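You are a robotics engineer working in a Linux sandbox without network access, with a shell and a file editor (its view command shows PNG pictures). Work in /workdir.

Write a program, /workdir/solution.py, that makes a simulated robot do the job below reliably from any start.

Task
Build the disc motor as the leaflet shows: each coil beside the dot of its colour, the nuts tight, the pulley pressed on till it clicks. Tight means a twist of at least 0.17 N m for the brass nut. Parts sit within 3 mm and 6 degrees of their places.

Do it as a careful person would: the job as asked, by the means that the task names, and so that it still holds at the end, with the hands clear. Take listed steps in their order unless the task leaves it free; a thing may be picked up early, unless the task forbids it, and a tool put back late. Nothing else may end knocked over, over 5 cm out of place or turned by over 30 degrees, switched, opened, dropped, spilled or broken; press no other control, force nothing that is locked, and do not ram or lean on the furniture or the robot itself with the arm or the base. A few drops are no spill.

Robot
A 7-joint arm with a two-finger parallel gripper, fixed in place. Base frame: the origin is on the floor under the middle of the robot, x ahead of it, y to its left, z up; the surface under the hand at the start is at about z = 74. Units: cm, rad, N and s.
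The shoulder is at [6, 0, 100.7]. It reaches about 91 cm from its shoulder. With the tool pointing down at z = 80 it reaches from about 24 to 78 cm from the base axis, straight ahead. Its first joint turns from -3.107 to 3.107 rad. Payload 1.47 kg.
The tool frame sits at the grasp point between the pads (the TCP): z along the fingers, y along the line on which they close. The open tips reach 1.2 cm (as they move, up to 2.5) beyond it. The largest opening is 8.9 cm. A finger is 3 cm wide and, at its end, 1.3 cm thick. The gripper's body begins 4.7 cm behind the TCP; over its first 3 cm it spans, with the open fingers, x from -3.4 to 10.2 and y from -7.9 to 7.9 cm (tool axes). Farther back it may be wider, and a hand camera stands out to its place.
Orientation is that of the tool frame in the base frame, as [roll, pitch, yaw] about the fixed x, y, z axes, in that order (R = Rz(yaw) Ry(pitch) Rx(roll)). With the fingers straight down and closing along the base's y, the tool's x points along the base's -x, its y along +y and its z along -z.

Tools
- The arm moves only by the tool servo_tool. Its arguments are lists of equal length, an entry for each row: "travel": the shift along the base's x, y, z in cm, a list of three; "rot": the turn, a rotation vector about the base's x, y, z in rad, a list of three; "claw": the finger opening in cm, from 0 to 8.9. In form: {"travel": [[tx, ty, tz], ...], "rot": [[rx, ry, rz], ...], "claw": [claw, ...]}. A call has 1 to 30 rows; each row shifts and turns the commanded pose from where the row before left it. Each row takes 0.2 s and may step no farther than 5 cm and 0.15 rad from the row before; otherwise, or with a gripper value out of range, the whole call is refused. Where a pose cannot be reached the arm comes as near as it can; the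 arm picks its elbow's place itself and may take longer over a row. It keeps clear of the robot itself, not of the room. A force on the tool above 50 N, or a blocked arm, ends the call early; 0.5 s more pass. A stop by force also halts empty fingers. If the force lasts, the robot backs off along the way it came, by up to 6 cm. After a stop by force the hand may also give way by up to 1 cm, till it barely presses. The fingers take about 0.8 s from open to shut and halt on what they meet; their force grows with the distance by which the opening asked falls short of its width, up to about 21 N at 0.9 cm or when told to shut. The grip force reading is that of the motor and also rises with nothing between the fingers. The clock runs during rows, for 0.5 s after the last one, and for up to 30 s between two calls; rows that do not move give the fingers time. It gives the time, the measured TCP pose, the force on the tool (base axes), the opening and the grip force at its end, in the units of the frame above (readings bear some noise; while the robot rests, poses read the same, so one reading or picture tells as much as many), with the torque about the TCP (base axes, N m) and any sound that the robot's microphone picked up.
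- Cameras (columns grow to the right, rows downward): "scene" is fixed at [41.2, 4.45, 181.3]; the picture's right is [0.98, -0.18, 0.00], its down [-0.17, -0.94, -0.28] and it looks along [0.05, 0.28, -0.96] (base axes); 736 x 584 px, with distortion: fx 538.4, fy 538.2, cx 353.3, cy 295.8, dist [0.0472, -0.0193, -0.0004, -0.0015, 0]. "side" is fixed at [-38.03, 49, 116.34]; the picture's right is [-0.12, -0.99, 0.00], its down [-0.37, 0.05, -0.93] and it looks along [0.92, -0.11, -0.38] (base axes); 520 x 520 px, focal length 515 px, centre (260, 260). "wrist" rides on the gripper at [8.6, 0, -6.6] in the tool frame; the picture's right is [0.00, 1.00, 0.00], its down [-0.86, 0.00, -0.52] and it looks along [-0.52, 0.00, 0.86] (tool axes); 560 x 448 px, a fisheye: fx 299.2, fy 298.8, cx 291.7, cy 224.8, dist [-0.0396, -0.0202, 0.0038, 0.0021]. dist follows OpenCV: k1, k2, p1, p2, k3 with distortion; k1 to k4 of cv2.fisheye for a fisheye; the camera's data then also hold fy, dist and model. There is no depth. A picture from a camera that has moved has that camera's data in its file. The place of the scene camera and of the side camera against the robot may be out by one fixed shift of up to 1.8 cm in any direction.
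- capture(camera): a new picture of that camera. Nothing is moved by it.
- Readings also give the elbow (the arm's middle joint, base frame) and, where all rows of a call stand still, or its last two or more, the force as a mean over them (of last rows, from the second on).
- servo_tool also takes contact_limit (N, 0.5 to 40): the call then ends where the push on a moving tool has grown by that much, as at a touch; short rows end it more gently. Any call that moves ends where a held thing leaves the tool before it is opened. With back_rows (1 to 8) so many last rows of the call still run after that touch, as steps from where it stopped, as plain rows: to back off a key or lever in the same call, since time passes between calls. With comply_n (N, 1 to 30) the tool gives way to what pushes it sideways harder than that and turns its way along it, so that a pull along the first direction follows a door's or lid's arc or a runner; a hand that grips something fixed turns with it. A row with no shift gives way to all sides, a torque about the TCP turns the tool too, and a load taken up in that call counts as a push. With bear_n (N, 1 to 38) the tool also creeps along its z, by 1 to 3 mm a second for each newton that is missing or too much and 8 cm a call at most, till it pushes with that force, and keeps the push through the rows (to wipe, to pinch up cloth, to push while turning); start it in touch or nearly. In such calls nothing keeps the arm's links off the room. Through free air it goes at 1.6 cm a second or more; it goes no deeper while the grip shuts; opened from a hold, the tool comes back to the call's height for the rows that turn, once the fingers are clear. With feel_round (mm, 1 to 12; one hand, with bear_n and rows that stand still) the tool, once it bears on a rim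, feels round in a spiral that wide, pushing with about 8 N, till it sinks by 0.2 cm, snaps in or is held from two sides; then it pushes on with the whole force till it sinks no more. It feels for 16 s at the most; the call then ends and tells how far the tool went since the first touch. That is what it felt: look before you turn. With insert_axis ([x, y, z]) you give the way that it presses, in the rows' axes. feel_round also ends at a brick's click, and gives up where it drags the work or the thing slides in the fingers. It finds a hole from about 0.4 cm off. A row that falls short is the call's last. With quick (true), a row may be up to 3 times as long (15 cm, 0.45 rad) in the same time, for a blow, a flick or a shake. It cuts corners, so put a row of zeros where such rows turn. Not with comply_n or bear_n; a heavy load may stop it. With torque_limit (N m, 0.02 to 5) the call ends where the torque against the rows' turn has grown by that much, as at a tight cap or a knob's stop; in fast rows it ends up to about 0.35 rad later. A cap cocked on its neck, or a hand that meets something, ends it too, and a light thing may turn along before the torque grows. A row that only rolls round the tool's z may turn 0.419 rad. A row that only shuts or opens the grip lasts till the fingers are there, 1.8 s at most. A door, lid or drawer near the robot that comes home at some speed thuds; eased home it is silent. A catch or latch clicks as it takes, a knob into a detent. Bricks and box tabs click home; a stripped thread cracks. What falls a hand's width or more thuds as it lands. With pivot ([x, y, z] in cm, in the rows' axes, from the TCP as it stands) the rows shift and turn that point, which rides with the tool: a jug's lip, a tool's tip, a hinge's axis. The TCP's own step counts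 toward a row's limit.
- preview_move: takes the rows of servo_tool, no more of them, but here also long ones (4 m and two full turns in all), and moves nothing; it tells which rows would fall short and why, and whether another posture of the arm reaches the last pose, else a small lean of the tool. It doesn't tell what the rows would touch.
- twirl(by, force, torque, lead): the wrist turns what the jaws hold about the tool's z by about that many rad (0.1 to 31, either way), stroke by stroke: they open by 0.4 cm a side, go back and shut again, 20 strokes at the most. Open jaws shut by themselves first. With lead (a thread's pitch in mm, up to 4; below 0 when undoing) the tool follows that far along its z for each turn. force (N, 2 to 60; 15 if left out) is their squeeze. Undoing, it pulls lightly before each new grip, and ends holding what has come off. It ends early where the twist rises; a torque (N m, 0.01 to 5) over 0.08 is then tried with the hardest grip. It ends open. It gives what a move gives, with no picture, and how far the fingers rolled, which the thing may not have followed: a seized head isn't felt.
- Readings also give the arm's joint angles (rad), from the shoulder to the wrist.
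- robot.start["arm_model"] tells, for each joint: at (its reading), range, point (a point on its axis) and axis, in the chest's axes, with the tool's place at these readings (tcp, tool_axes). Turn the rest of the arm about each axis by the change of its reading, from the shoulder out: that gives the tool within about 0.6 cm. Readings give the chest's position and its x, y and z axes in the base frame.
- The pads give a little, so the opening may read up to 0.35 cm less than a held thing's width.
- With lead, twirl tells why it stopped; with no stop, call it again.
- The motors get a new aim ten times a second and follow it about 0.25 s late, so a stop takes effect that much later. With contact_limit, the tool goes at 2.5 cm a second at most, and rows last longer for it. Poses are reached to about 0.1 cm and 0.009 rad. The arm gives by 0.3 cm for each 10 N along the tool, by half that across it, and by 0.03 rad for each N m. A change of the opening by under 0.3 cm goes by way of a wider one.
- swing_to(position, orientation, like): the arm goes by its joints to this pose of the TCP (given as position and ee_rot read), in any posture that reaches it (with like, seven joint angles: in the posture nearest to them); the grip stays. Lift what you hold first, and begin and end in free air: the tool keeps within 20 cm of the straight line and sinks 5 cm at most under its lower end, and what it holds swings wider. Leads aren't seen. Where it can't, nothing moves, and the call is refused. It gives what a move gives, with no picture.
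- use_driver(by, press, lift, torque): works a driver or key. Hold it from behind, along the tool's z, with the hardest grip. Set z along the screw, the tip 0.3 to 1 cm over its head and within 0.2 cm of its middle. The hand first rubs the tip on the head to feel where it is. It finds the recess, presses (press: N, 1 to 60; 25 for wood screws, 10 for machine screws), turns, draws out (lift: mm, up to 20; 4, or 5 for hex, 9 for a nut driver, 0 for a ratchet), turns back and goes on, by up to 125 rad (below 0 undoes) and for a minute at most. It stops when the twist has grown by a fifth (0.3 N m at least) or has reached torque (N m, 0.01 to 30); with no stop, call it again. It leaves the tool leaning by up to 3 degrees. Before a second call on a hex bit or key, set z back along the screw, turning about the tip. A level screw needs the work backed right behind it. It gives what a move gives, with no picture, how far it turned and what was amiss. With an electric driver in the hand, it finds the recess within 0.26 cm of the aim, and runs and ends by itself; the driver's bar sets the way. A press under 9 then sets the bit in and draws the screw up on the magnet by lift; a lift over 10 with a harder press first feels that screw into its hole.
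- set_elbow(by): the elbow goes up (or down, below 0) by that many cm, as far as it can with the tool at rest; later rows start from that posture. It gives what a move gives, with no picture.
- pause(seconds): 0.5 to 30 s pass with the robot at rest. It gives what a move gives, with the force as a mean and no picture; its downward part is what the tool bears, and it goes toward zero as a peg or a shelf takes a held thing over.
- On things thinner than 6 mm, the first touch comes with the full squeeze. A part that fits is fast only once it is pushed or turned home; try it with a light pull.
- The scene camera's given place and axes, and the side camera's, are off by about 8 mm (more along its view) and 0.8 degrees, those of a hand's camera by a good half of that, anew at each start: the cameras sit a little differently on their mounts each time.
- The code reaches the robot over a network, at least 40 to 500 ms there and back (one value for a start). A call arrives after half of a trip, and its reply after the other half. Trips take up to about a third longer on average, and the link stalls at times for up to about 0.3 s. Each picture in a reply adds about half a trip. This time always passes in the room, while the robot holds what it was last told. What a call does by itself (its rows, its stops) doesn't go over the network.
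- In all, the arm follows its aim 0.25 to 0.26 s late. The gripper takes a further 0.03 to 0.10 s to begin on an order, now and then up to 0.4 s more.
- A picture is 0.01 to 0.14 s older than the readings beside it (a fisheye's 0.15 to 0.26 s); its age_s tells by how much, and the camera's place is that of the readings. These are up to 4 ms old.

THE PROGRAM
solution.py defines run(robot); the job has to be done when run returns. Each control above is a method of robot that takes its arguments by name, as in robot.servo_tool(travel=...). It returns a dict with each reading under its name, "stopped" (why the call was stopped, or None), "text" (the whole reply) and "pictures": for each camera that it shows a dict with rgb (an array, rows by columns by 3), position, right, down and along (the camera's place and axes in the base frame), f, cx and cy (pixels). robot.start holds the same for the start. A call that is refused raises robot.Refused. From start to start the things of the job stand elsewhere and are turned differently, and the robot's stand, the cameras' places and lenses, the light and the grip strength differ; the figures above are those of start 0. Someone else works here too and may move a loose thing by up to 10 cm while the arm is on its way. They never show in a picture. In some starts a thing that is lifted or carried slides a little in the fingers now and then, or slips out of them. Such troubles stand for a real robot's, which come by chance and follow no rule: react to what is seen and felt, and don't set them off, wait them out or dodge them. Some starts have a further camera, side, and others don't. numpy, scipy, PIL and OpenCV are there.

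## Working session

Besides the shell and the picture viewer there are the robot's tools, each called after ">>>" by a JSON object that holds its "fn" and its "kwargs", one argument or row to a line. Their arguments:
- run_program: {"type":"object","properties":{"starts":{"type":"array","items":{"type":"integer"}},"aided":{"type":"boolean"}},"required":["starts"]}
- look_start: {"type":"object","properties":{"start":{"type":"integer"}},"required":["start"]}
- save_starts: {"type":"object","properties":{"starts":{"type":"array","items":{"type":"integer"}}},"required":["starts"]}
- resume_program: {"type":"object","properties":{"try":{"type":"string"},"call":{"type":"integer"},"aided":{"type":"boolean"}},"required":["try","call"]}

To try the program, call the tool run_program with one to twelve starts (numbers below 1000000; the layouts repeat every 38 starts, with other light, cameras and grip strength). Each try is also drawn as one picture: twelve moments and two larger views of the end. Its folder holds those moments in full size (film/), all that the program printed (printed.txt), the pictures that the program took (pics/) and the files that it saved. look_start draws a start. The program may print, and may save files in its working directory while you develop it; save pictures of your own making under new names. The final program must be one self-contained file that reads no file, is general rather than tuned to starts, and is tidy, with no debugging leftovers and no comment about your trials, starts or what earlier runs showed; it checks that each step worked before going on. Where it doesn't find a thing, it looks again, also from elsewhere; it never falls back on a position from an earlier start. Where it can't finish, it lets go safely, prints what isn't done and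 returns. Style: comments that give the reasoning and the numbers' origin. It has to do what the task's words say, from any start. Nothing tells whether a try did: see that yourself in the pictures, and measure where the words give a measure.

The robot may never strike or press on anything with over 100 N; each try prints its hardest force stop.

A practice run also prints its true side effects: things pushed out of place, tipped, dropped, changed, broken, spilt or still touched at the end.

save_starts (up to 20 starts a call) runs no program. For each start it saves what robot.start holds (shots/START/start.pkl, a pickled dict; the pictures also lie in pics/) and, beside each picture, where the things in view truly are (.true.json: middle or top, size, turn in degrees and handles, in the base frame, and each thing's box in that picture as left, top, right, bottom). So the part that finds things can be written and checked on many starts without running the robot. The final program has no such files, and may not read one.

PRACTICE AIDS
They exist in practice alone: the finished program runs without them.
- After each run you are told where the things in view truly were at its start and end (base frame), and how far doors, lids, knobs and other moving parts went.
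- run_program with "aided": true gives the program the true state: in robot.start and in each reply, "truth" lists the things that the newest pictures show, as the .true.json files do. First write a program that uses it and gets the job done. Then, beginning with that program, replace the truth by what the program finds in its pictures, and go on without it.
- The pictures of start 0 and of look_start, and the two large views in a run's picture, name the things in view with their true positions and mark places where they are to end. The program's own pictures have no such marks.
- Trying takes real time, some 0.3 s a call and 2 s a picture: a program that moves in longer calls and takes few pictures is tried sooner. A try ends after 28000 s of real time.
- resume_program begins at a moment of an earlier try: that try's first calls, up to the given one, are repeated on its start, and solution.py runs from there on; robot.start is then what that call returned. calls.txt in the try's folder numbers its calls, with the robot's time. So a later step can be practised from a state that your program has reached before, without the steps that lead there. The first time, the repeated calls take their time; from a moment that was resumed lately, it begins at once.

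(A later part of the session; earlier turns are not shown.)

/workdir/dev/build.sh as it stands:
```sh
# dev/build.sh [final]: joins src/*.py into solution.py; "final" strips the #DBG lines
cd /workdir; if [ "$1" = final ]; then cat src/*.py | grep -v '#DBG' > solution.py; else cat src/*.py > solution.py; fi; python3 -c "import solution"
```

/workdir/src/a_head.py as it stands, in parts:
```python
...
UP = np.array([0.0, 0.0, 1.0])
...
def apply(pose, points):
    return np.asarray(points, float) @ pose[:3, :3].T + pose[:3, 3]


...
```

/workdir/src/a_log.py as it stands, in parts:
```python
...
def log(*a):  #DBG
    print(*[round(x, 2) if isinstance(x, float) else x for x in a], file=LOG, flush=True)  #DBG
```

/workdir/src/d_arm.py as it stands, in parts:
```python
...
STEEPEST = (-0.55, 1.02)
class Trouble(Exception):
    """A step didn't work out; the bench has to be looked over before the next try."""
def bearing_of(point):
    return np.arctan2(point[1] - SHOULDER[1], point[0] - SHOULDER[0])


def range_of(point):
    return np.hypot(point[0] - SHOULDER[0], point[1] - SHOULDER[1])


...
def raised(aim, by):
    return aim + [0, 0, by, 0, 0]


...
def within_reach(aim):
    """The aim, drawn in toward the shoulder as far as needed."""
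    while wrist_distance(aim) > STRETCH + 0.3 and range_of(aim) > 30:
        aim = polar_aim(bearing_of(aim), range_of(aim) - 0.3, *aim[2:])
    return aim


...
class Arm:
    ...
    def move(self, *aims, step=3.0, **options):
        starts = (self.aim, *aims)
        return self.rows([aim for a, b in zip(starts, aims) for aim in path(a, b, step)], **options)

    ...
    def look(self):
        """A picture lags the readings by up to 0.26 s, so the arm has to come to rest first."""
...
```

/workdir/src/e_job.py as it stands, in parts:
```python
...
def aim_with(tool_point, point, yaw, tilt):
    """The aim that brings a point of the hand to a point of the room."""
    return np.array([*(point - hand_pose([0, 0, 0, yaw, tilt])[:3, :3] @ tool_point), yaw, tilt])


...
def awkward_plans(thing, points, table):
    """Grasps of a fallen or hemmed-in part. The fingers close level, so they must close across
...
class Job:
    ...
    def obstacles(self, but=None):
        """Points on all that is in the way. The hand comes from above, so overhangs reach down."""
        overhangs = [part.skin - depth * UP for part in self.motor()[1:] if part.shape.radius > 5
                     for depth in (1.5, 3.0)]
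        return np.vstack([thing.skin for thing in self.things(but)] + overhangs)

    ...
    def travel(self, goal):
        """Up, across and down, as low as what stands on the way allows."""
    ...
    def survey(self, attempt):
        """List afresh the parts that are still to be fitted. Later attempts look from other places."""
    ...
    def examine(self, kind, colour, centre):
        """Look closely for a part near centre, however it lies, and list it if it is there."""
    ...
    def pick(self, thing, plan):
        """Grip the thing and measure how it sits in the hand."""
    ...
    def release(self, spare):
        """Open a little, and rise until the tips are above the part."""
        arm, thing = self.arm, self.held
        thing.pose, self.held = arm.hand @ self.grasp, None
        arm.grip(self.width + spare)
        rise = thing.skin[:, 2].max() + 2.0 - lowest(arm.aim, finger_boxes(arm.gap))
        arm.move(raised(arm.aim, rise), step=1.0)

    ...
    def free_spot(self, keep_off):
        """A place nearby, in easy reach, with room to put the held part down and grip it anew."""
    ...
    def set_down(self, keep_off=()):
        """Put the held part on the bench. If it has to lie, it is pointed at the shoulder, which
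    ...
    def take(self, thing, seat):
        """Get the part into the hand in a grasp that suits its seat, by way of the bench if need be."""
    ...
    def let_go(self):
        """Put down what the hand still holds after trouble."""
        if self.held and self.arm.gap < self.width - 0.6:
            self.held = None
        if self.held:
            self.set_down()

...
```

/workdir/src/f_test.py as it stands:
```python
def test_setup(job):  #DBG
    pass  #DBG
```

View /workdir/v/a.png

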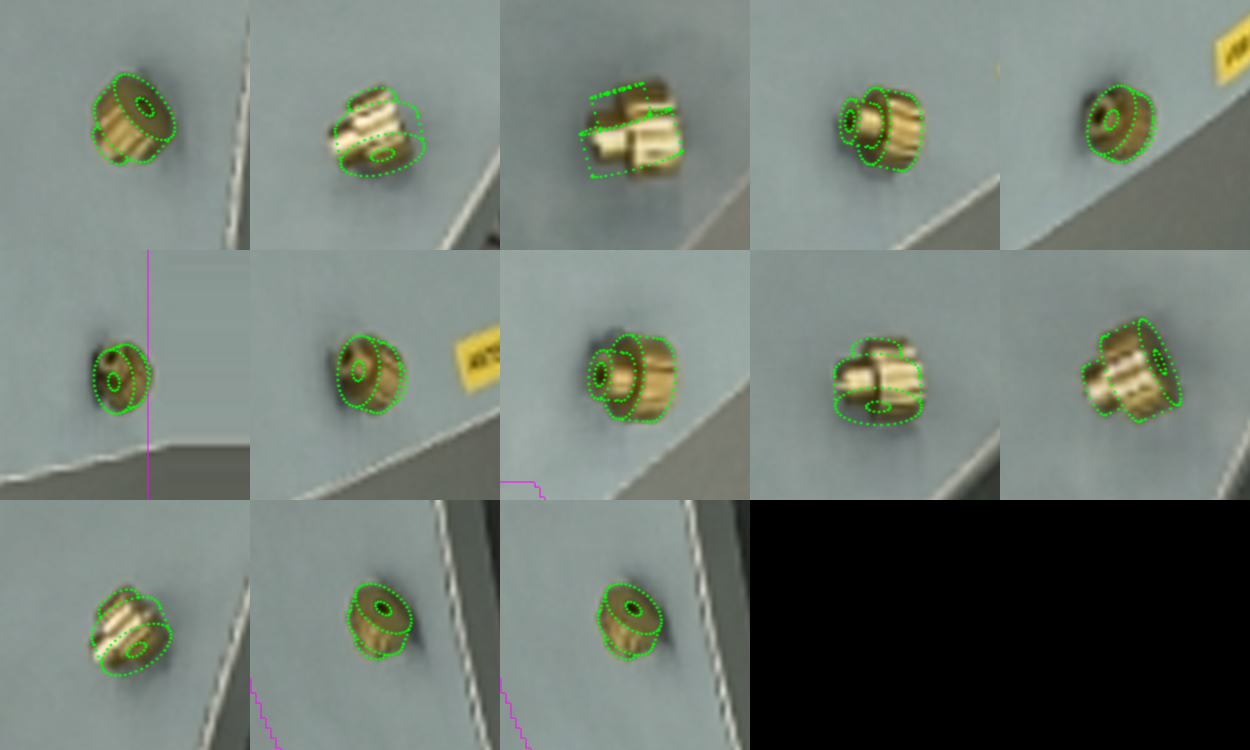

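```bash
cd /workdir; cat > dev/f_right.py <<'E'
def test_setup(job):  #DBG
    job.build = lambda: right_test(job)  #DBG
def lay_down(job, thing, rng):  #DBG
    arm = job.arm; points = job.obstacles(thing)  #DBG
    plans = [p for p in awkward_plans(thing, points, job.table) if p.aim[4] == STEEPEST[0] and p.room > 0.3]  #DBG
    if not plans: raise Trouble('no plan to lay down')  #DBG
    job.pick(thing, max(plans, key=lambda p: p.merit))  #DBG
    job.held, keep = job.held, job.grasp  #DBG
    spot = job.free_spot(()); yaw = bearing_of(spot) + rng.uniform(-1.25, 1.25)  #DBG
    aim = aim_with(apply(job.grasp, thing.shape.middle), spot + (thing.shape.radius + 1.3) * UP, yaw, STEEPEST[1])  #DBG
    job.travel(raised(aim, 1)); arm.look(); arm.move(aim); job.release(1.5); arm.move(within_reach(raised(arm.aim, 4)))  #DBG
    return spot + thing.shape.radius * UP  #DBG
def right_test(job):  #DBG
    seed = int(abs(job.arm.hand[:3, 3].sum() * 100)); rng = np.random.default_rng(seed)  #DBG
    job.survey(0)  #DBG
    kinds = list(rng.permutation(['nut', 'bearing', 'sleeve', 'coil', 'pulley', 'shaft']))  #DBG
    for kind in kinds:  #DBG
        try:  #DBG
            log('TEST', kind)  #DBG
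            for thing in sorted([t for t in job.loose if t.kind == kind and t.upright], key=lambda t: abs(range_of(t.position) - 55)):  #DBG
                try: centre = lay_down(job, thing, rng); break  #DBG
                except Trouble as t:  #DBG
                    if 'no plan' not in str(t): raise  #DBG
            else: log('TEST skipped'); continue  #DBG
            found = job.examine(kind, thing.colour, centre)  #DBG
            if found is None: raise Trouble('not seen')  #DBG
            seat = next(s for s in job.seats if s.kind == kind)  #DBG
            job.take(found, seat); log('TEST taken', job.grasp[:3, 2], job.arm.reply['clock']); job.arm.look(); job.set_down()  #DBG
        except (Trouble, job.arm.robot.Refused) as t:  #DBG
            log('TROUBLE', t); print(kind, t)  #DBG
            try: job.let_go(); job.survey(1)  #DBG
            except (Trouble, job.arm.robot.Refused) as t: log('TROUBLE again', t); job.held = None  #DBG
E
cp dev/f_right.py src/f_test.py; bash dev/build.sh
```

```text
(no output)
```

>>> {"fn": "run_program", "kwargs": {
  "starts": [2,5,9,12]
}}

```text
start 2: the program ran to its end; ended at 1124 s after 595 calls; force stops 0; side effects: none; picture: runs/014_start2/film.png
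truly, at the start (base frame, cm): stator plate middle [49.8, 22.3, 78.5], turned -43.0 degrees; red pole coil middle [24.5, 27.0, 75.2], turned -123.0 degrees; yellow pole coil middle [30.1, 23.9, 75.2], turned -101.0 degrees; blue pole coil middle [29.4, 44.4, 75.2], turned -84.0 degrees; red pole coil middle [39.7, 37.1, 75.2], turned -12.0 degrees; yellow pole coil middle [29.2, 35.3, 75.2], turned 18.0 degrees; blue pole coil middle [18.1, 38.0, 75.2], turned 163.0 degrees; ball bearing middle [59.5, 41.0, 74.6], turned -60.0 degrees; ball bearing middle [34.2, 17.4, 74.6], turned -95.0 degrees; motor shaft middle [46.8, 45.1, 78.2], turned -45.0 degrees; rotor disc middle [57.7, 3.0, 75.0], turned -49.0 degrees; spacer sleeve middle [24.3, 59.3, 76.6], turned -39.0 degrees; spacer sleeve middle [45.9, 40.4, 76.6], turned -130.0 degrees; spacer sleeve middle [27.8, 62.3, 76.6], turned -168.0 degrees; bearing plate middle [76.7, 11.8, 74.6], turned -56.0 degrees; brass nut middle [66.0, -7.0, 75.0], turned 45.0 degrees
truly, at the end (base frame, cm): stator plate middle [49.8, 22.3, 78.5], turned -43.0 degrees; red pole coil middle [24.5, 27.0, 75.2], turned -123.0 degrees; yellow pole coil middle [30.1, 23.9, 75.2], turned -101.0 degrees; blue pole coil middle [45.5, 32.8, 75.2], turned -64.0 degrees; red pole coil middle [39.7, 37.1, 75.2], turned -12.0 degrees; yellow pole coil middle [29.2, 35.3, 75.2], turned 18.0 degrees; blue pole coil middle [18.1, 37.7, 75.2], turned 161.0 degrees; ball bearing middle [59.5, 41.0, 74.6], turned -60.0 degrees; ball bearing middle [34.2, 17.4, 74.6], turned -95.0 degrees; motor shaft middle [52.9, 37.4, 74.8], turned -33.0 degrees; rotor disc middle [57.7, 3.0, 75.0], turned -49.0 degrees; spacer sleeve middle [24.3, 59.3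, 76.6], turned -39.0 degrees; spacer sleeve middle [47.4, 6.9, 76.6], turned 25.0 degrees; spacer sleeve middle [27.8, 62.3, 76.6], turned -168.0 degrees; bearing plate middle [76.7, 11.8, 74.6], turned -56.0 degrees; brass nut middle [66.0, -7.0, 75.0], turned 45.0 degrees
pulley it found no way there; nothing moved
nut not seen
shaft the shaft could not be set upright
coil it found no way there; nothing moved
Not done: lower bearing, coil, coil, coil, coil, coil, coil, shaft, rotor, sleeve, sleeve, sleeve, bearing plate, upper bearing, nut, nut, nut, pulley

start 5: the program ran to its end; ended at 945 s after 473 calls; force stops 1, the hardest at 65 N; side effects: none; picture: runs/014_start5/film.png
truly, at the start (base frame, cm): stator plate middle [52.6, 22.9, 78.5], turned 46.0 degrees; red pole coil middle [41.5, 12.3, 75.2], turned 29.0 degrees; yellow pole coil middle [27.0, 30.1, 75.2], turned -23.0 degrees; blue pole coil middle [17.5, 35.2, 75.2], turned -76.0 degrees; red pole coil middle [36.5, 32.2, 75.2], turned 44.0 degrees; yellow pole coil middle [31.6, 35.4, 75.2], turned -138.0 degrees; blue pole coil middle [30.3, 46.7, 75.2], turned 74.0 degrees; ball bearing middle [50.0, 48.4, 74.6], turned 22.0 degrees; ball bearing middle [60.2, 39.3, 74.6], turned 28.0 degrees; motor shaft middle [50.4, 41.6, 78.2], turned -45.0 degrees; rotor disc middle [59.8, 2.2, 75.0], turned -97.0 degrees; spacer sleeve middle [66.2, 30.1, 76.6], turned 55.0 degrees; spacer sleeve middle [32.8, 53.3, 76.6], turned -25.0 degrees; spacer sleeve middle [38.1, 38.1, 76.6], turned -135.0 degrees; bearing plate middle [82.8, 8.6, 74.6], turned -64.0 degrees; brass nut middle [70.6, -7.0, 75.0], turned -57.0 degrees
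truly, at the end (base frame, cm): stator plate middle [52.5, 22.9, 78.5], turned 46.0 degrees; red pole coil middle [41.5, 12.3, 75.2], turned 29.0 degrees; yellow pole coil middle [27.0, 30.1, 75.2], turned -23.0 degrees; blue pole coil middle [17.5, 35.2, 75.2], turned -76.0 degrees; red pole coil middle [36.5, 32.2, 75.2], turned 44.0 degrees; yellow pole coil middle [31.6, 35.4, 75.2], turned -138.0 degrees; blue pole coil middle [66.7, 24.5, 75.6], turned 80.0 degrees; ball bearing middle [50.0, 48.4, 74.6], turned 22.0 degrees; ball bearing middle [60.2, 39.3, 74.6], turned 28.0 degrees; motor shaft middle [47.6, 37.4, 78.1], turned -30.0 degrees; rotor disc middle [59.8, 2.2, 75.0], turned -97.0 degrees; spacer sleeve middle [66.2, 30.1, 76.6], turned 55.0 degrees; spacer sleeve middle [25.3, 52.6, 74.8], turned 179.0 degrees; spacer sleeve middle [38.1, 38.1, 76.6], turned -135.0 degrees; bearing plate middle [82.8, 8.6, 74.6], turned -64.0 degrees; brass nut middle [70.6, -7.0, 75.0], turned -57.0 degrees
shaft the arm was stopped on its way (stopped in row 6: the force on the tool passed its limit at 65 N (the readings are from after the stop); the commanded pose is now the measured one)
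sleeve the sleeve is not where it was
coil it found no way there; nothing moved
pulley it found no way there; nothing moved
Not done: lower bearing, coil, coil, coil, coil, coil, coil, shaft, rotor, sleeve, sleeve, sleeve, bearing plate, upper bearing, nut, nut, nut, pulley

start 9: the program ran to its end; ended at 1370 s after 569 calls; force stops 0; side effects: none; picture: runs/014_start9/film.png
truly, at the start (base frame, cm): stator plate middle [52.8, 24.5, 78.5], turned -36.0 degrees; red pole coil middle [30.2, 29.8, 75.2], turned -91.0 degrees; yellow pole coil middle [34.0, 34.9, 75.2], turned 106.0 degrees; blue pole coil middle [21.6, 41.9, 75.2], turned -69.0 degrees; red pole coil middle [42.1, 39.4, 75.2], turned -20.0 degrees; yellow pole coil middle [41.8, 47.7, 75.2], turned -36.0 degrees; blue pole coil middle [29.2, 40.0, 75.2], turned 120.0 degrees; ball bearing middle [67.8, 31.4, 74.6], turned -74.0 degrees; ball bearing middle [25.8, 47.8, 74.6], turned -75.0 degrees; motor shaft middle [50.4, 48.6, 78.2], turned -45.0 degrees; rotor disc middle [63.2, 4.4, 75.0], turned -169.0 degrees; spacer sleeve middle [51.7, 54.3, 76.6], turned -69.0 degrees; spacer sleeve middle [49.0, 44.0, 76.6], turned 125.0 degrees; spacer sleeve middle [33.8, 44.6, 76.6], turned 4.0 degrees; bearing plate middle [76.4, 18.4, 74.6], turned -45.0 degrees; brass nut middle [74.8, 0.2, 75.0], turned -145.0 degrees
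truly, at the end (base frame, cm): stator plate middle [52.8, 24.5, 78.5], turned -36.0 degrees; red pole coil middle [30.1, 29.7, 75.2], turned -90.0 degrees; yellow pole coil middle [34.2, 35.1, 75.2], turned 105.0 degrees; blue pole coil middle [21.6, 41.9, 75.2], turned -69.0 degrees; red pole coil middle [32.5, 32.4, 75.5], turned -60.0 degrees; yellow pole coil middle [41.8, 47.7, 75.2], turned -36.0 degrees; blue pole coil middle [29.0, 39.9, 75.2], turned 119.0 degrees; ball bearing middle [67.8, 31.4, 74.6], turned -74.0 degrees; ball bearing middle [32.4, 32.7, 78.4], turned -34.0 degrees; motor shaft middle [50.4, 48.6, 78.2], turned -45.0 degrees; rotor disc middle [63.2, 4.4, 75.0], turned -169.0 degrees; spacer sleeve middle [51.7, 54.3, 76.6], turned -69.0 degrees; spacer sleeve middle [49.0, 44.0, 76.6], turned 125.0 degrees; spacer sleeve middle [35.2, 45.6, 74.8], turned -107.0 degrees; bearing plate middle [76.4, 18.4, 74.6], turned -45.0 degrees; brass nut middle [74.8, 0.2, 75.0], turned -145.0 degrees
sleeve the fingers met something on the way down to the sleeve
pulley not seen
coil it found no way there; nothing moved
bearing the bearing is not where it was
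Not done: lower bearing, coil, coil, coil, coil, coil, coil, shaft, rotor, sleeve, sleeve, sleeve, bearing plate, upper bearing, nut, nut, nut, pulley

start 12: the program ran to its end; ended at 2647 s after 1196 calls; force stops 0; side effects: none; picture: runs/014_start12/film.png
truly, at the start (base frame, cm): stator plate middle [47.4, 30.8, 78.5], turned -48.0 degrees; red pole coil middle [29.2, 32.1, 75.2], turned -27.0 degrees; yellow pole coil middle [22.9, 34.7, 75.2], turned 107.0 degrees; blue pole coil middle [10.2, 56.0, 75.2], turned 18.0 degrees; red pole coil middle [34.7, 38.0, 75.2], turned 69.0 degrees; yellow pole coil middle [27.9, 43.0, 75.2], turned 85.0 degrees; blue pole coil middle [27.6, 62.5, 75.2], turned 138.0 degrees; ball bearing middle [34.8, 49.0, 74.6], turned 114.0 degrees; ball bearing middle [32.4, 27.5, 74.6], turned 43.0 degrees; motor shaft middle [43.3, 48.6, 78.2], turned -45.0 degrees; rotor disc middle [53.5, 11.2, 75.0], turned -44.0 degrees; spacer sleeve middle [12.7, 42.7, 76.6], turned 142.0 degrees; spacer sleeve middle [17.3, 51.7, 76.6], turned -2.0 degrees; spacer sleeve middle [48.9, 67.6, 76.6], turned 140.0 degrees; bearing plate middle [80.3, 17.2, 74.6], turned 134.0 degrees; brass nut middle [66.3, 3.0, 75.0], turned -126.0 degrees
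truly, at the end (base frame, cm): stator plate middle [47.4, 30.8, 78.5], turned -48.0 degrees; red pole coil middle [29.2, 32.1, 75.2], turned -27.0 degrees; yellow pole coil middle [22.9, 34.7, 75.2], turned 107.0 degrees; blue pole coil middle [10.5, 55.9, 75.2], turned -34.0 degrees; red pole coil middle [34.7, 38.0, 75.2], turned 69.0 degrees; yellow pole coil middle [27.9, 43.0, 75.2], turned 85.0 degrees; blue pole coil middle [27.6, 62.5, 75.2], turned 138.0 degrees; ball bearing middle [54.8, -1.9, 74.6], turned 133.0 degrees; ball bearing middle [32.4, 27.5, 74.6], turned 43.0 degrees; motor shaft middle [38.6, 43.0, 78.1], turned -61.0 degrees; rotor disc middle [53.5, 11.2, 75.0], turned -44.0 degrees; spacer sleeve middle [12.7, 42.7, 76.6], turned 142.0 degrees; spacer sleeve middle [19.0, 50.5, 76.6], turned 38.0 degrees; spacer sleeve middle [48.9, 67.6, 76.6], turned 140.0 degrees; bearing plate middle [80.3, 17.2, 74.6], turned 134.0 degrees; brass nut middle [66.3, 3.0, 75.0], turned -126.0 degrees
nut not seen
sleeve it found no way there; nothing moved
shaft it found no way there; nothing moved
bearing the lower bearing could not be set upright
coil it found no way there; nothing moved
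pulley the pulley is not where it was
Not done: lower bearing, coil, coil, coil, coil, coil, coil, shaft, rotor, sleeve, sleeve, sleeve, bearing plate, upper bearing, nut, nut, nut, pulley
```

```bash
cd /workdir; for s in 2 5; do echo == $s; grep -v -E "^(    |look|travel|find|   [a-z])" runs/014_start$s/log.txt | cut -c1-260 | sed -n 2,200p; done
```

```text
== 2
TEST pulley
PICK pulley None [26.79 52.24 74.02]
hover pulley 0.55 [0.12 0.03 0.  ]
gripped 0.62 [0.01 0.01 0.  ] in hand [ 1.57 -0.01  2.72]
TROUBLE it found no way there; nothing moved
SET DOWN pulley [34.66 48.11 74.02] (0, -0.5503254005263125)
plan_drop [1.   0.43 1.44]
held pulley 0.56 0.58 0.58 [ 0.22  0.   -0.24] [0.   1.32 0.  ]
TEST sleeve
PICK sleeve None [45.95 40.42 74.02]
hover sleeve 0.68 [ 0.01 -0.01  0.  ]
gripped 0.42 [0.01 0.01 0.  ] in hand [ 1.42 -0.01  5.19]
locate sleeve [22.09 43.1  74.8 ] rest [(0.61, 149, 89), (0.61, 149, 90), (0.61, 147, 90), (0.32, 43, 91), (0.32, 43, 94), (0.25, 20, 92), (0.31, 41, 86), (0.23, 11, 91)] [22.19 43.   74.84] [ 0.7  -0.71 -0.  ]
EXAMINED sleeve 0.62  [22.23 42.96 74.84] lean 89.97
plan sleeve [5.93, 0.72, array([21.15, 44.05, 77.1 ,  2.35, -0.55]), 1.6, 3.0]
PICK sleeve None [24.05 41.11 74.83]
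hover sleeve 0.64 [-0.04  0.    0.  ]
gripped 0.64 [0. 0. 0.] in hand [-2.37 -0.01  4.06]
held sleeve 0.42 0.52 0.52 [-0.06  0.01  0.08] [-0.   -0.32  0.  ]
plan_drop [ 0.76 -0.68  0.83]
TEST taken [ 0.85  0.   -0.52] 280.4
SET DOWN sleeve [47.44  6.84 74.02] (0, 1.0206867571364109)
plan_drop [1.   1.21 3.48]
held sleeve 0.04 0.52 0.52 [ 0.33 -0.01  0.2 ] [-0.    5.89  0.  ]
TEST bearing
TEST skipped
TEST nut
PICK nut None [60.22 -7.   74.02]
hover nut 0.55 [0.   0.01 0.  ]
gripped 0.41 [ 0.04 -0.    0.  ] in hand [ 1.3  -0.02  2.83]
locate nut [22.09 43.1  75.24] rest [(0.12, -32, 82), (0.11, -27, 7), (0.12, -34, 87), (0.13, -28, 81), (0.15, -20, 176), (0.1, -39, 84), (0.12, -35, 88), (0.11, -36, 82), (0.05, -62, 91)] [23.48 43.95 74.67] [ 0.07 -0.   -1.  ]
EXAMINED nut 0.15  [23.49 43.94 74.67] lean 176.17
TROUBLE not seen
locate nut [24.02 43.51 75.01] rest [(0.68, 147, 1), (0.34, 65, 177), (0.16, -16, 89), (0.15, -19, 87), (0.15, -18, 90), (0.15, -19, 88), (0.18, -7, 91), (0.18, -8, 90), (0.33, 64, 176)] [24.   43.5  74.99] [-0.02 -0.    1.  ]
EXAMINED nut 0.68  [23.99 43.5  75.01] lean 0.0
TEST shaft
PICK shaft None [46.82 45.1  74.12]
hover shaft 0.47 [-0.01  0.06  0.  ]
gripped 0.43 [0.01 0.04 0.  ] in hand [2.75 0.01 6.55]
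locate shaft [47.6  37.49 74.91] rest [(0.25, 32, 93), (0.21, 9, 92), (0.19, -5, 87), (0.12, -44, 88), (0.12, -47, 89), (0.14, -35, 91), (0.13, -42, 88), (0.1, -57, 94), (0.15, -29, 82)] [47.2  37.51 74.85] [-0.95  0.3  -0.05]
EXAMINED shaft 0.25  [47.19 37.51 74.85] lean 93.08
plan shaft [4.9, 0.73, array([46.43, 37.75, 76.65, -0.3 ,  0.  ]), 1.2, 2.6]
PICK shaft None [51.05 36.3  75.06]
hover shaft 0.26 [0.14 0.23 0.  ]
gripped 0.26 [0. 0. 0.] in hand [4.89 0.01 1.54]
held shaft 0.2 0.36 0.36 [ 0.02 -0.02  0.08] [-0.    0.34 -0.  ]
SET DOWN shaft [52.9  37.43 74.02] (1.5707963267948966, -0.05859982608914294)
plan_drop [0.97 0.67 1.9 ]
held shaft 0.39 0.4 0.4 [ 0.04 -0.   -0.08] [-0.    0.48  0.  ]
locate shaft [52.96 37.43 74.84] rest [(0.24, 24, 89), (0.2, 1, 88), (0.17, -13, 94), (0.15, -28, 89), (0.12, -48, 94), (0.07, -79, 90), (0.1, -60, 90), (0.07, -75, 89), (0.1, -58, 86)] [53.23 37.08 74.88] [-0.76 -0.65  0.01]
EXAMINED shaft 0.24  [53.24 37.08 74.88] lean 89.61
plan shaft [5.0, 0.72, array([52.63, 36.56, 76.78,  0.7 ,  0.  ]), 1.2, 2.6]
PICK shaft None [56.35 39.67 74.85]
hover shaft 0.25 [-0.27  0.24  0.  ]
gripped 0.25 [0. 0. 0.] in hand [4.87 0.01 1.95]
held shaft 0.2 0.28 0.39 [-0.03 -0.02 -0.22] [ 0.    4.19 -0.  ]
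SET DOWN shaft [52.9  37.43 74.02] (1.5707963267948966, -0.06725580013027166)
plan_drop [1.   0.67 1.9 ]
held shaft 0.4 0.4 0.4 [ 0.02  0.   -0.04] [-0.    0.17 -0.  ]
locate shaft [52.87 37.43 74.91] rest [(0.32, 73, 93), (0.19, -6, 91), (0.17, -18, 91), (0.16, -24, 89), (0.07, -77, 87), (0.11, -51, 91), (0.1, -56, 82), (0.08, -69, 88), (0.07, -80, 87)] [52.85 37.42 74.92] [-0.78 -0.62 -0.06]
EXAMINED shaft 0.32  [52.85 37.42 74.92] lean 93.45
plan shaft [5.0, 0.73, array([52.23, 36.92, 76.71,  0.67,  0.  ]), 1.2, 2.6]
PICK shaft None [56.01 39.93 75.16]
hover shaft 0.35 [0.08 0.05 0.  ]
gripped 0.35 [0. 0. 0.] in hand [4.84 0.   1.5 ]
held shaft 0.35 0.4 0.4 [-0.03 -0.01  0.06] [0.   0.47 0.  ]
SET DOWN shaft [52.9  37.43 74.02] (1.5707963267948966, -0.06039506113131399)
plan_drop [1.   0.67 1.92]
held shaft 0.35 0.41 0.41 [-0.02 -0.02  0.05] [-0.   0.5 -0. ]
locate shaft [52.92 37.44 75.02] rest [(0.32, 72, 93), (0.2, 2, 89), (0.17, -16, 95), (0.14, -33, 90), (0.12, -49, 87), (0.1, -57, 93), (0.08, -72, 88), (0.08, -72, 92), (0.12, -47, 90)] [52.88 37.38 74.85] [-0.78 -0.62 -0.07]
EXAMINED shaft 0.32  [52.87 37.38 74.85] lean 93.84
plan shaft [4.8, 0.72, array([52.25, 36.89, 76.82,  0.67,  0.  ]), 1.2, 2.6]
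PICK shaft None [56.04 39.89 75.12]
hover shaft 0.38 [0.02 0.03 0.  ]
gripped 0.38 [0. 0. 0.] in hand [ 4.8  -0.01  1.72]
held shaft 0.38 0.4 0.4 [-0.03 -0.01  0.01] [0.   0.01 0.  ]
SET DOWN shaft [52.9  37.43 74.02] (1.5707963267948966, -0.06551050171901363)
plan_drop [1.   0.67 1.92]
held shaft 0.36 0.38 0.38 [-0.03 -0.    0.02] [ 0.   -0.06 -0.  ]
locate shaft [52.98 37.42 74.95] rest [(0.24, 26, 97), (0.21, 10, 89), (0.18, -7, 90), (0.16, -19, 88), (0.11, -51, 88), (0.1, -58, 84), (0.1, -59, 92), (0.08, -71, 91), (0.14, -38, 90)] [52.99 37.35 74.77] [-0.76 -0.64 -0.13]
EXAMINED shaft 0.24  [52.98 37.36 74.77] lean 97.19
plan shaft [4.8, 0.72, array([52.38, 36.86, 76.65,  0.7 ,  0.  ]), 1.2, 2.6]
PICK shaft None [56.05 39.95 75.28]
hover shaft 0.24 [0.11 0.08 0.  ]
gripped 0.24 [0. 0. 0.] in hand [ 4.76 -0.01  1.4 ]
held shaft 0.26 0.31 0.38 [-0.06 -0.01  0.2 ] [ 0.   -3.44 -0.  ]
SET DOWN shaft [52.9  37.43 74.02] (1.5707963267948966, -0.06395865937663325)
plan_drop [1.   0.67 1.91]
held shaft 0.39 0.39 0.39 [ 0.02  0.01 -0.03] [-0.    0.11 -0.  ]
locate shaft [52.92 37.45 74.9 ] rest [(0.24, 24, 88), (0.19, -4, 92), (0.19, -4, 87), (0.15, -30, 89), (0.07, -77, 87), (0.12, -48, 90), (0.11, -55, 81), (0.09, -65, 90), (0.11, -52, 90)] [53.11 37.2  74.85] [-0.76 -0.65  0.02]
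EXAMINED shaft 0.23  [53.12 37.19 74.85] lean 88.63
plan shaft [5.0, 0.72, array([52.52, 36.67, 76.78,  0.71,  0.  ]), 1.2, 2.6]
PICK shaft None [56.19 39.84 74.75]
hover shaft 0.26 [-0.25  0.16  0.  ]
gripped 0.26 [0. 0. 0.] in hand [4.84 0.02 2.05]
held shaft 0.17 0.24 0.38 [-0.1  -0.03 -0.28] [-0.    5.14  0.  ]
SET DOWN shaft [52.9  37.43 74.02] (1.5707963267948966, -0.06240237929498793)
plan_drop [1.   0.67 1.89]
held shaft 0.38 0.38 0.38 [ 0.02  0.   -0.02] [-0.    0.11  0.  ]
locate shaft [52.96 37.45 74.87] rest [(0.3, 61, 94), (0.22, 15, 91), (0.17, -17, 90), (0.14, -33, 89), (0.12, -47, 81), (0.07, -78, 87), (0.11, -55, 91), (0.08, -71, 89), (0.12, -51, 88)] [52.95 37.5  74.87] [-0.78 -0.62 -0.07]
EXAMINED shaft 0.3  [52.95 37.5  74.87] lean 94.03
TROUBLE the shaft could not be set upright
HUNT shaft None [(0.39, array([57.7 , 60.37, 74.91])), (0.27, array([82.9 , 32.77, 74.91])), (0.23, array([63.7 , 66.37, 74.91]))]
SHORT ['out of reach, approached as far as the arm can: row 14 (row 14: the arm is stretched; short by 0.2 cm and 0.14 rad)']
locate shaft [57.7  60.37 74.91]  [(0.12, -37, 162), (0.1, -48, 151), (0.1, -55, 29), (0.18, -8, 34), (0.07, -69, 5), (0.06, -77, 44), (0.11, -46, 149), (0.09, -56, 15), (0.1, -52, 16)] [57.04 60.29 78.62] [-0.53 -0.2   0.83]
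EXAMINED shaft 0.18  [57.04 60.29 78.62] lean 34.22
TEST coil
PICK coil blue [29.48 44.45 74.02]
hover coil 0.62 [-0.03 -0.01  0.  ]
gripped 0.47 [-0.02 -0.01  0.  ] in hand [ 1.57 -0.01  2.9 ]
locate coil [47.6  37.49 75.61] rest [(0.47, 120, 90), (0.47, 123, 89), (0.47, 121, 89), (0.47, 121, 90), (0.47, 121, 90), (0.47, 121, 89), (0.21, 4, 1), (0.29, 39, 89)] [48.22 37.78 75.58] [ 0.9  -0.43  0.01]
EXAMINED coil 0.47  [48.22 37.77 75.58] lean 89.57
plan coil [5.59, 0.48, array([49.73, 37.05, 77.19, -0.44, -0.55]), 3.2, 4.6]
PICK coil blue [47.12 38.29 75.57]
hover coil 0.56 [-0.07  0.01  0.  ]
gripped 0.56 [0. 0. 0.] in hand [-1.65 -0.01  2.93]
held coil 0.42 0.53 0.54 [-0.04  0.    0.07] [-0.   -0.47 -0.  ]
SET DOWN coil [27.9  53.7  74.02] (0, 1.0117946954460946)
plan_drop [0.97 1.03 1.21]
TROUBLE it found no way there; nothing moved
SET DOWN coil [27.9  53.7  74.02] (0, 1.0117946954460946)
plan_drop [1.   1.03 1.21]
TROUBLE again it found no way there; nothing moved
real 1599.43
== 5
TEST shaft
PICK shaft None [50.33 41.53 74.12]
hover shaft 0.49 [0.03 0.04 0.  ]
gripped 0.45 [0.02 0.01 0.  ] in hand [3.94 0.03 6.85]
TROUBLE the arm was stopped on its way (stopped in row 6: the force on the tool passed its limit at 65 N (the readings are from after the stop); the commanded pose is now the measured one)
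SET DOWN shaft [47.63 37.46 74.02] (0, -0.5508572458829533)
plan_drop [1.   1.93 4.12]
held shaft 0.34 0.45 0.45 [-0.05 -0.04 -0.02] [-0.   -1.31 -0.  ]
TEST sleeve
PICK sleeve None [32.81 53.31 74.02]
hover sleeve 0.71 [-0.01 -0.01  0.  ]
gripped 0.5 [-0.1  -0.03  0.  ] in hand [1.31 0.01 4.96]
locate sleeve [25.49 43.87 74.8 ] rest [(0.62, 141, 90), (0.61, 139, 89), (0.3, 38, 87), (0.63, 142, 89), (0.29, 32, 87), (0.32, 43, 90), (0.25, 20, 91), (0.22, 9, 87)] [24.63 44.15 74.87] [0.01 1.   0.  ]
EXAMINED sleeve 0.63  [24.63 44.15 74.87] lean 89.75
plan sleeve [6.01, 0.72, array([24.64, 45.68, 77.14,  1.57, -0.55]), 1.6, 3.0]
PICK sleeve None [24.62 41.55 74.86]
hover sleeve 0.01 [-0.24 -0.8   0.  ]
TROUBLE the sleeve is not where it was
HUNT sleeve None [(0.49, array([25.26, 52.89, 74.8 ])), (0.31, array([22.46, 75.69, 74.8 ])), (0.31, array([ 8.86, 62.09, 74.8 ]))]
locate sleeve [25.26 52.89 74.8 ] rest [(0.64, 149, 90), (0.32, 45, 89), (0.63, 146, 89), (0.65, 150, 90), (0.33, 45, 89), (0.32, 43, 92), (0.24, 17, 91), (0.24, 15, 92)] [25.33 52.55 74.88] [ 0.02  1.   -0.  ]
EXAMINED sleeve 0.65  [25.33 52.6  74.88] lean 89.88
TEST coil
PICK coil blue [30.27 46.74 74.02]
hover coil 0.62 [0.04 0.03 0.  ]
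gripped 0.65 [0.02 0.   0.  ] in hand [1.18 0.01 2.86]
locate coil [26.79 43.26 75.61] rest [(0.47, 120, 89), (0.48, 122, 90), (0.48, 124, 90), (0.48, 122, 89), (0.47, 119, 89), (0.21, 8, 1), (0.35, 71, 91), (0.48, 122, 90)] [26.75 43.3  75.65] [-0.48  0.88 -0.  ]
EXAMINED coil 0.48  [26.72 43.34 75.65] lean 89.9
plan coil [6.04, 0.72, array([25.96, 44.71, 77.08,  2.08, -0.55]), 3.2, 4.6]
PICK coil blue [26.13 44.4  75.64]
hover coil 0.54 [-0.02  0.02  0.  ]
gripped 0.54 [0. 0. 0.] in hand [0.55 0.   1.4 ]
held coil 0.53 0.58 0.58 [0.01 0.01 0.03] [-0.   -0.37 -0.  ]
SET DOWN coil [69.66  6.57 74.02] (0, 1.0200877635526329)
plan_drop [0.82 0.4  0.84]
TROUBLE it found no way there; nothing moved
SET DOWN coil [69.66  6.57 74.02] (0, 1.0200877635526329)
plan_drop [0.84 0.4  0.84]
TROUBLE again it found no way there; nothing moved
TEST nut
TEST skipped
TEST bearing
TEST skipped
TEST pulley
PICK pulley None [35.39 42.33 74.02]
hover pulley 0.59 [0.   0.09 0.  ]
gripped 0.57 [0.   0.03 0.  ] in hand [1.63 0.01 2.77]
locate pulley [26.79 43.26 75.71] rest [(0.56, 141, 90), (0.56, 156, 89), (0.56, 157, 89), (0.55, 140, 90), (0.25, 18, 4), (0.21, 6, 175), (0.56, 141, 90), (0.56, 157, 89), (0.56, 158, 89)] [26.34 44.09 75.73] [-1.    0.02  0.01]
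EXAMINED pulley 0.56  [26.34 44.09 75.73] lean 89.62
plan pulley [4.98, 0.71, array([26.93, 44.08, 77.37, -0.02,  0.  ]), 3.4, 4.8]
PICK pulley None [27.13 44.07 75.72]
hover pulley 0.59 [-0.02  0.02  0.  ]
gripped 0.59 [0. 0. 0.] in hand [0.15 0.   1.73]
held pulley 0.45 0.63 0.63 [-0.04  0.   -0.02] [ 0.   -0.37 -0.  ]
SET DOWN pulley [24.67 42.04 74.02] (1.5707963267948966, 0.008978232254686525)
plan_drop [0.97 1.15 3.86]
held pulley 0.59 0.59 0.59 [-0.01 -0.    0.  ] [-0.   0.1  0. ]
locate pulley [24.67 42.11 75.72] rest [(0.48, 119, 90), (0.52, 123, 89), (0.51, 121, 88), (0.49, 120, 90), (0.47, 116, 91), (0.23, 12, 8), (0.5, 119, 88), (0.2, 1, 171), (0.51, 122, 88)] [24.71 42.13 75.68] [-0.41 -0.91  0.02]
EXAMINED pulley 0.52  [24.71 42.13 75.68] lean 89.03
plan pulley [5.1, 0.71, array([24.95, 42.67, 77.33,  1.15,  0.  ]), 3.4, 4.8]
PICK pulley None [25.03 42.85 75.67]
hover pulley 0.63 [ 0.02 -0.    0.  ]
gripped 0.63 [0. 0. 0.] in hand [0.23 0.   1.59]
held pulley 0.54 0.6 0.6 [-0.03  0.   -0.01] [-0.    0.13 -0.  ]
SET DOWN pulley [24.67 42.04 74.02] (1.5707963267948966, 0.01487256074026888)
plan_drop [1.   1.15 3.71]
held pulley 0.52 0.59 0.59 [-0.02  0.01 -0.01] [-0.   0.2 -0. ]
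locate pulley [24.61 42.   75.66] rest [(0.49, 127, 91), (0.52, 128, 88), (0.52, 128, 88), (0.49, 129, 91), (0.49, 128, 91), (0.52, 128, 88), (0.22, 9, 8), (0.2, 0, 171), (0.52, 129, 88)] [24.6  41.96 75.73] [ 0.41  0.91 -0.03]
EXAMINED pulley 0.49  [24.6  41.96 75.73] lean 91.68
plan pulley [5.1, 0.71, array([24.85, 42.51, 77.37,  1.15,  0.  ]), 3.4, 4.8]
PICK pulley None [24.28 41.24 75.75]
hover pulley 0.63 [0.01 0.02 0.  ]
gripped 0.63 [0. 0. 0.] in hand [-1.5  -0.    1.61]
held pulley 0.56 0.59 0.59 [-0.01  0.01  0.04] [0.   1.14 0.  ]
SET DOWN pulley [24.67 42.04 74.02] (1.5707963267948966, 0.026210993432773222)
plan_drop [1.   1.15 3.79]
held pulley 0.59 0.61 0.61 [-0.01  0.01  0.04] [-0.    1.13 -0.  ]
locate pulley [24.62 42.12 75.74] rest [(0.49, 129, 91), (0.52, 127, 88), (0.52, 127, 88), (0.5, 130, 91), (0.5, 130, 91), (0.22, 8, 9), (0.18, -6, 88), (0.2, 0, 170), (0.52, 128, 88)] [24.65 42.16 75.68] [ 0.41  0.91 -0.02]
EXAMINED pulley 0.5  [24.65 42.16 75.68] lean 91.24
plan pulley [5.1, 0.71, array([24.89, 42.72, 77.32,  1.15,  0.  ]), 3.4, 4.8]
PICK pulley None [24.32 41.44 75.69]
hover pulley 0.66 [-0.02 -0.04  0.  ]
gripped 0.66 [0. 0. 0.] in hand [-1.38  0.    1.61]
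held pulley 0.45 0.6 0.57 [-0.01  0.01 -0.03] [ 0.    0.81 -0.  ]
SET DOWN pulley [24.67 42.04 74.02] (1.5707963267948966, 0.0052618190890108)
plan_drop [1.   1.15 3.75]
held pulley 0.62 0.62 0.62 [-0. -0.  0.] [0.   0.09 0.  ]
locate pulley [24.64 42.   75.69] rest [(0.48, 120, 91), (0.51, 121, 88), (0.5, 120, 88), (0.48, 121, 91), (0.47, 120, 91), (0.33, 51, 90), (0.2, 1, 89), (0.22, 9, 8), (0.51, 123, 88)] [24.64 42.13 75.68] [-0.42 -0.91  0.02]
EXAMINED pulley 0.51  [24.64 42.13 75.68] lean 88.95
plan pulley [5.1, 0.71, array([24.89, 42.67, 77.32,  1.14,  0.  ]), 3.4, 4.8]
PICK pulley None [24.97 42.85 75.67]
hover pulley 0.6 [ 0.02 -0.03  0.  ]
gripped 0.6 [0. 0. 0.] in hand [0.14 0.   1.61]
held pulley 0.59 0.6 0.6 [ 0.01  0.01 -0.02] [ 0.    0.14 -0.  ]
SET DOWN pulley [24.67 42.04 74.02] (1.5707963267948966, 0.015103666783831127)
plan_drop [1.   1.15 3.76]
held pulley 0.56 0.57 0.57 [ 0.02  0.01 -0.03] [ 0.   -0.17 -0.  ]
locate pulley [24.74 42.05 75.7 ] rest [(0.51, 140, 94), (0.54, 138, 85), (0.54, 137, 85), (0.51, 138, 94), (0.51, 138, 94), (0.53, 133, 85), (0.23, 13, 10), (0.19, -2, 174), (0.53, 136, 85)] [24.39 42.32 75.69] [ 0.41  0.91 -0.08]
EXAMINED pulley 0.51  [24.39 42.32 75.69] lean 94.86
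plan pulley [5.67, 0.72, array([25.2 , 44.08, 77.13,  1.14, -0.55]), 3.4, 4.8]
PICK pulley None [24.07 41.59 75.76]
hover pulley 0.65 [0.03 0.05 0.  ]
gripped 0.65 [0. 0. 0.] in hand [-1.57 -0.    2.61]
held pulley 0.39 0.56 0.56 [ 0.05  0.03 -0.13] [-0.   -1.13 -0.  ]
SET DOWN pulley [65.44 -8.21 74.02] (0, 1.07)
plan_drop [0.99 0.16 1.05]
TROUBLE it found no way there; nothing moved
SET DOWN pulley [65.44 -8.21 74.02] (0, 1.07)
plan_drop [1.   0.16 1.05]
TROUBLE again it found no way there; nothing moved
real 1366.37
```

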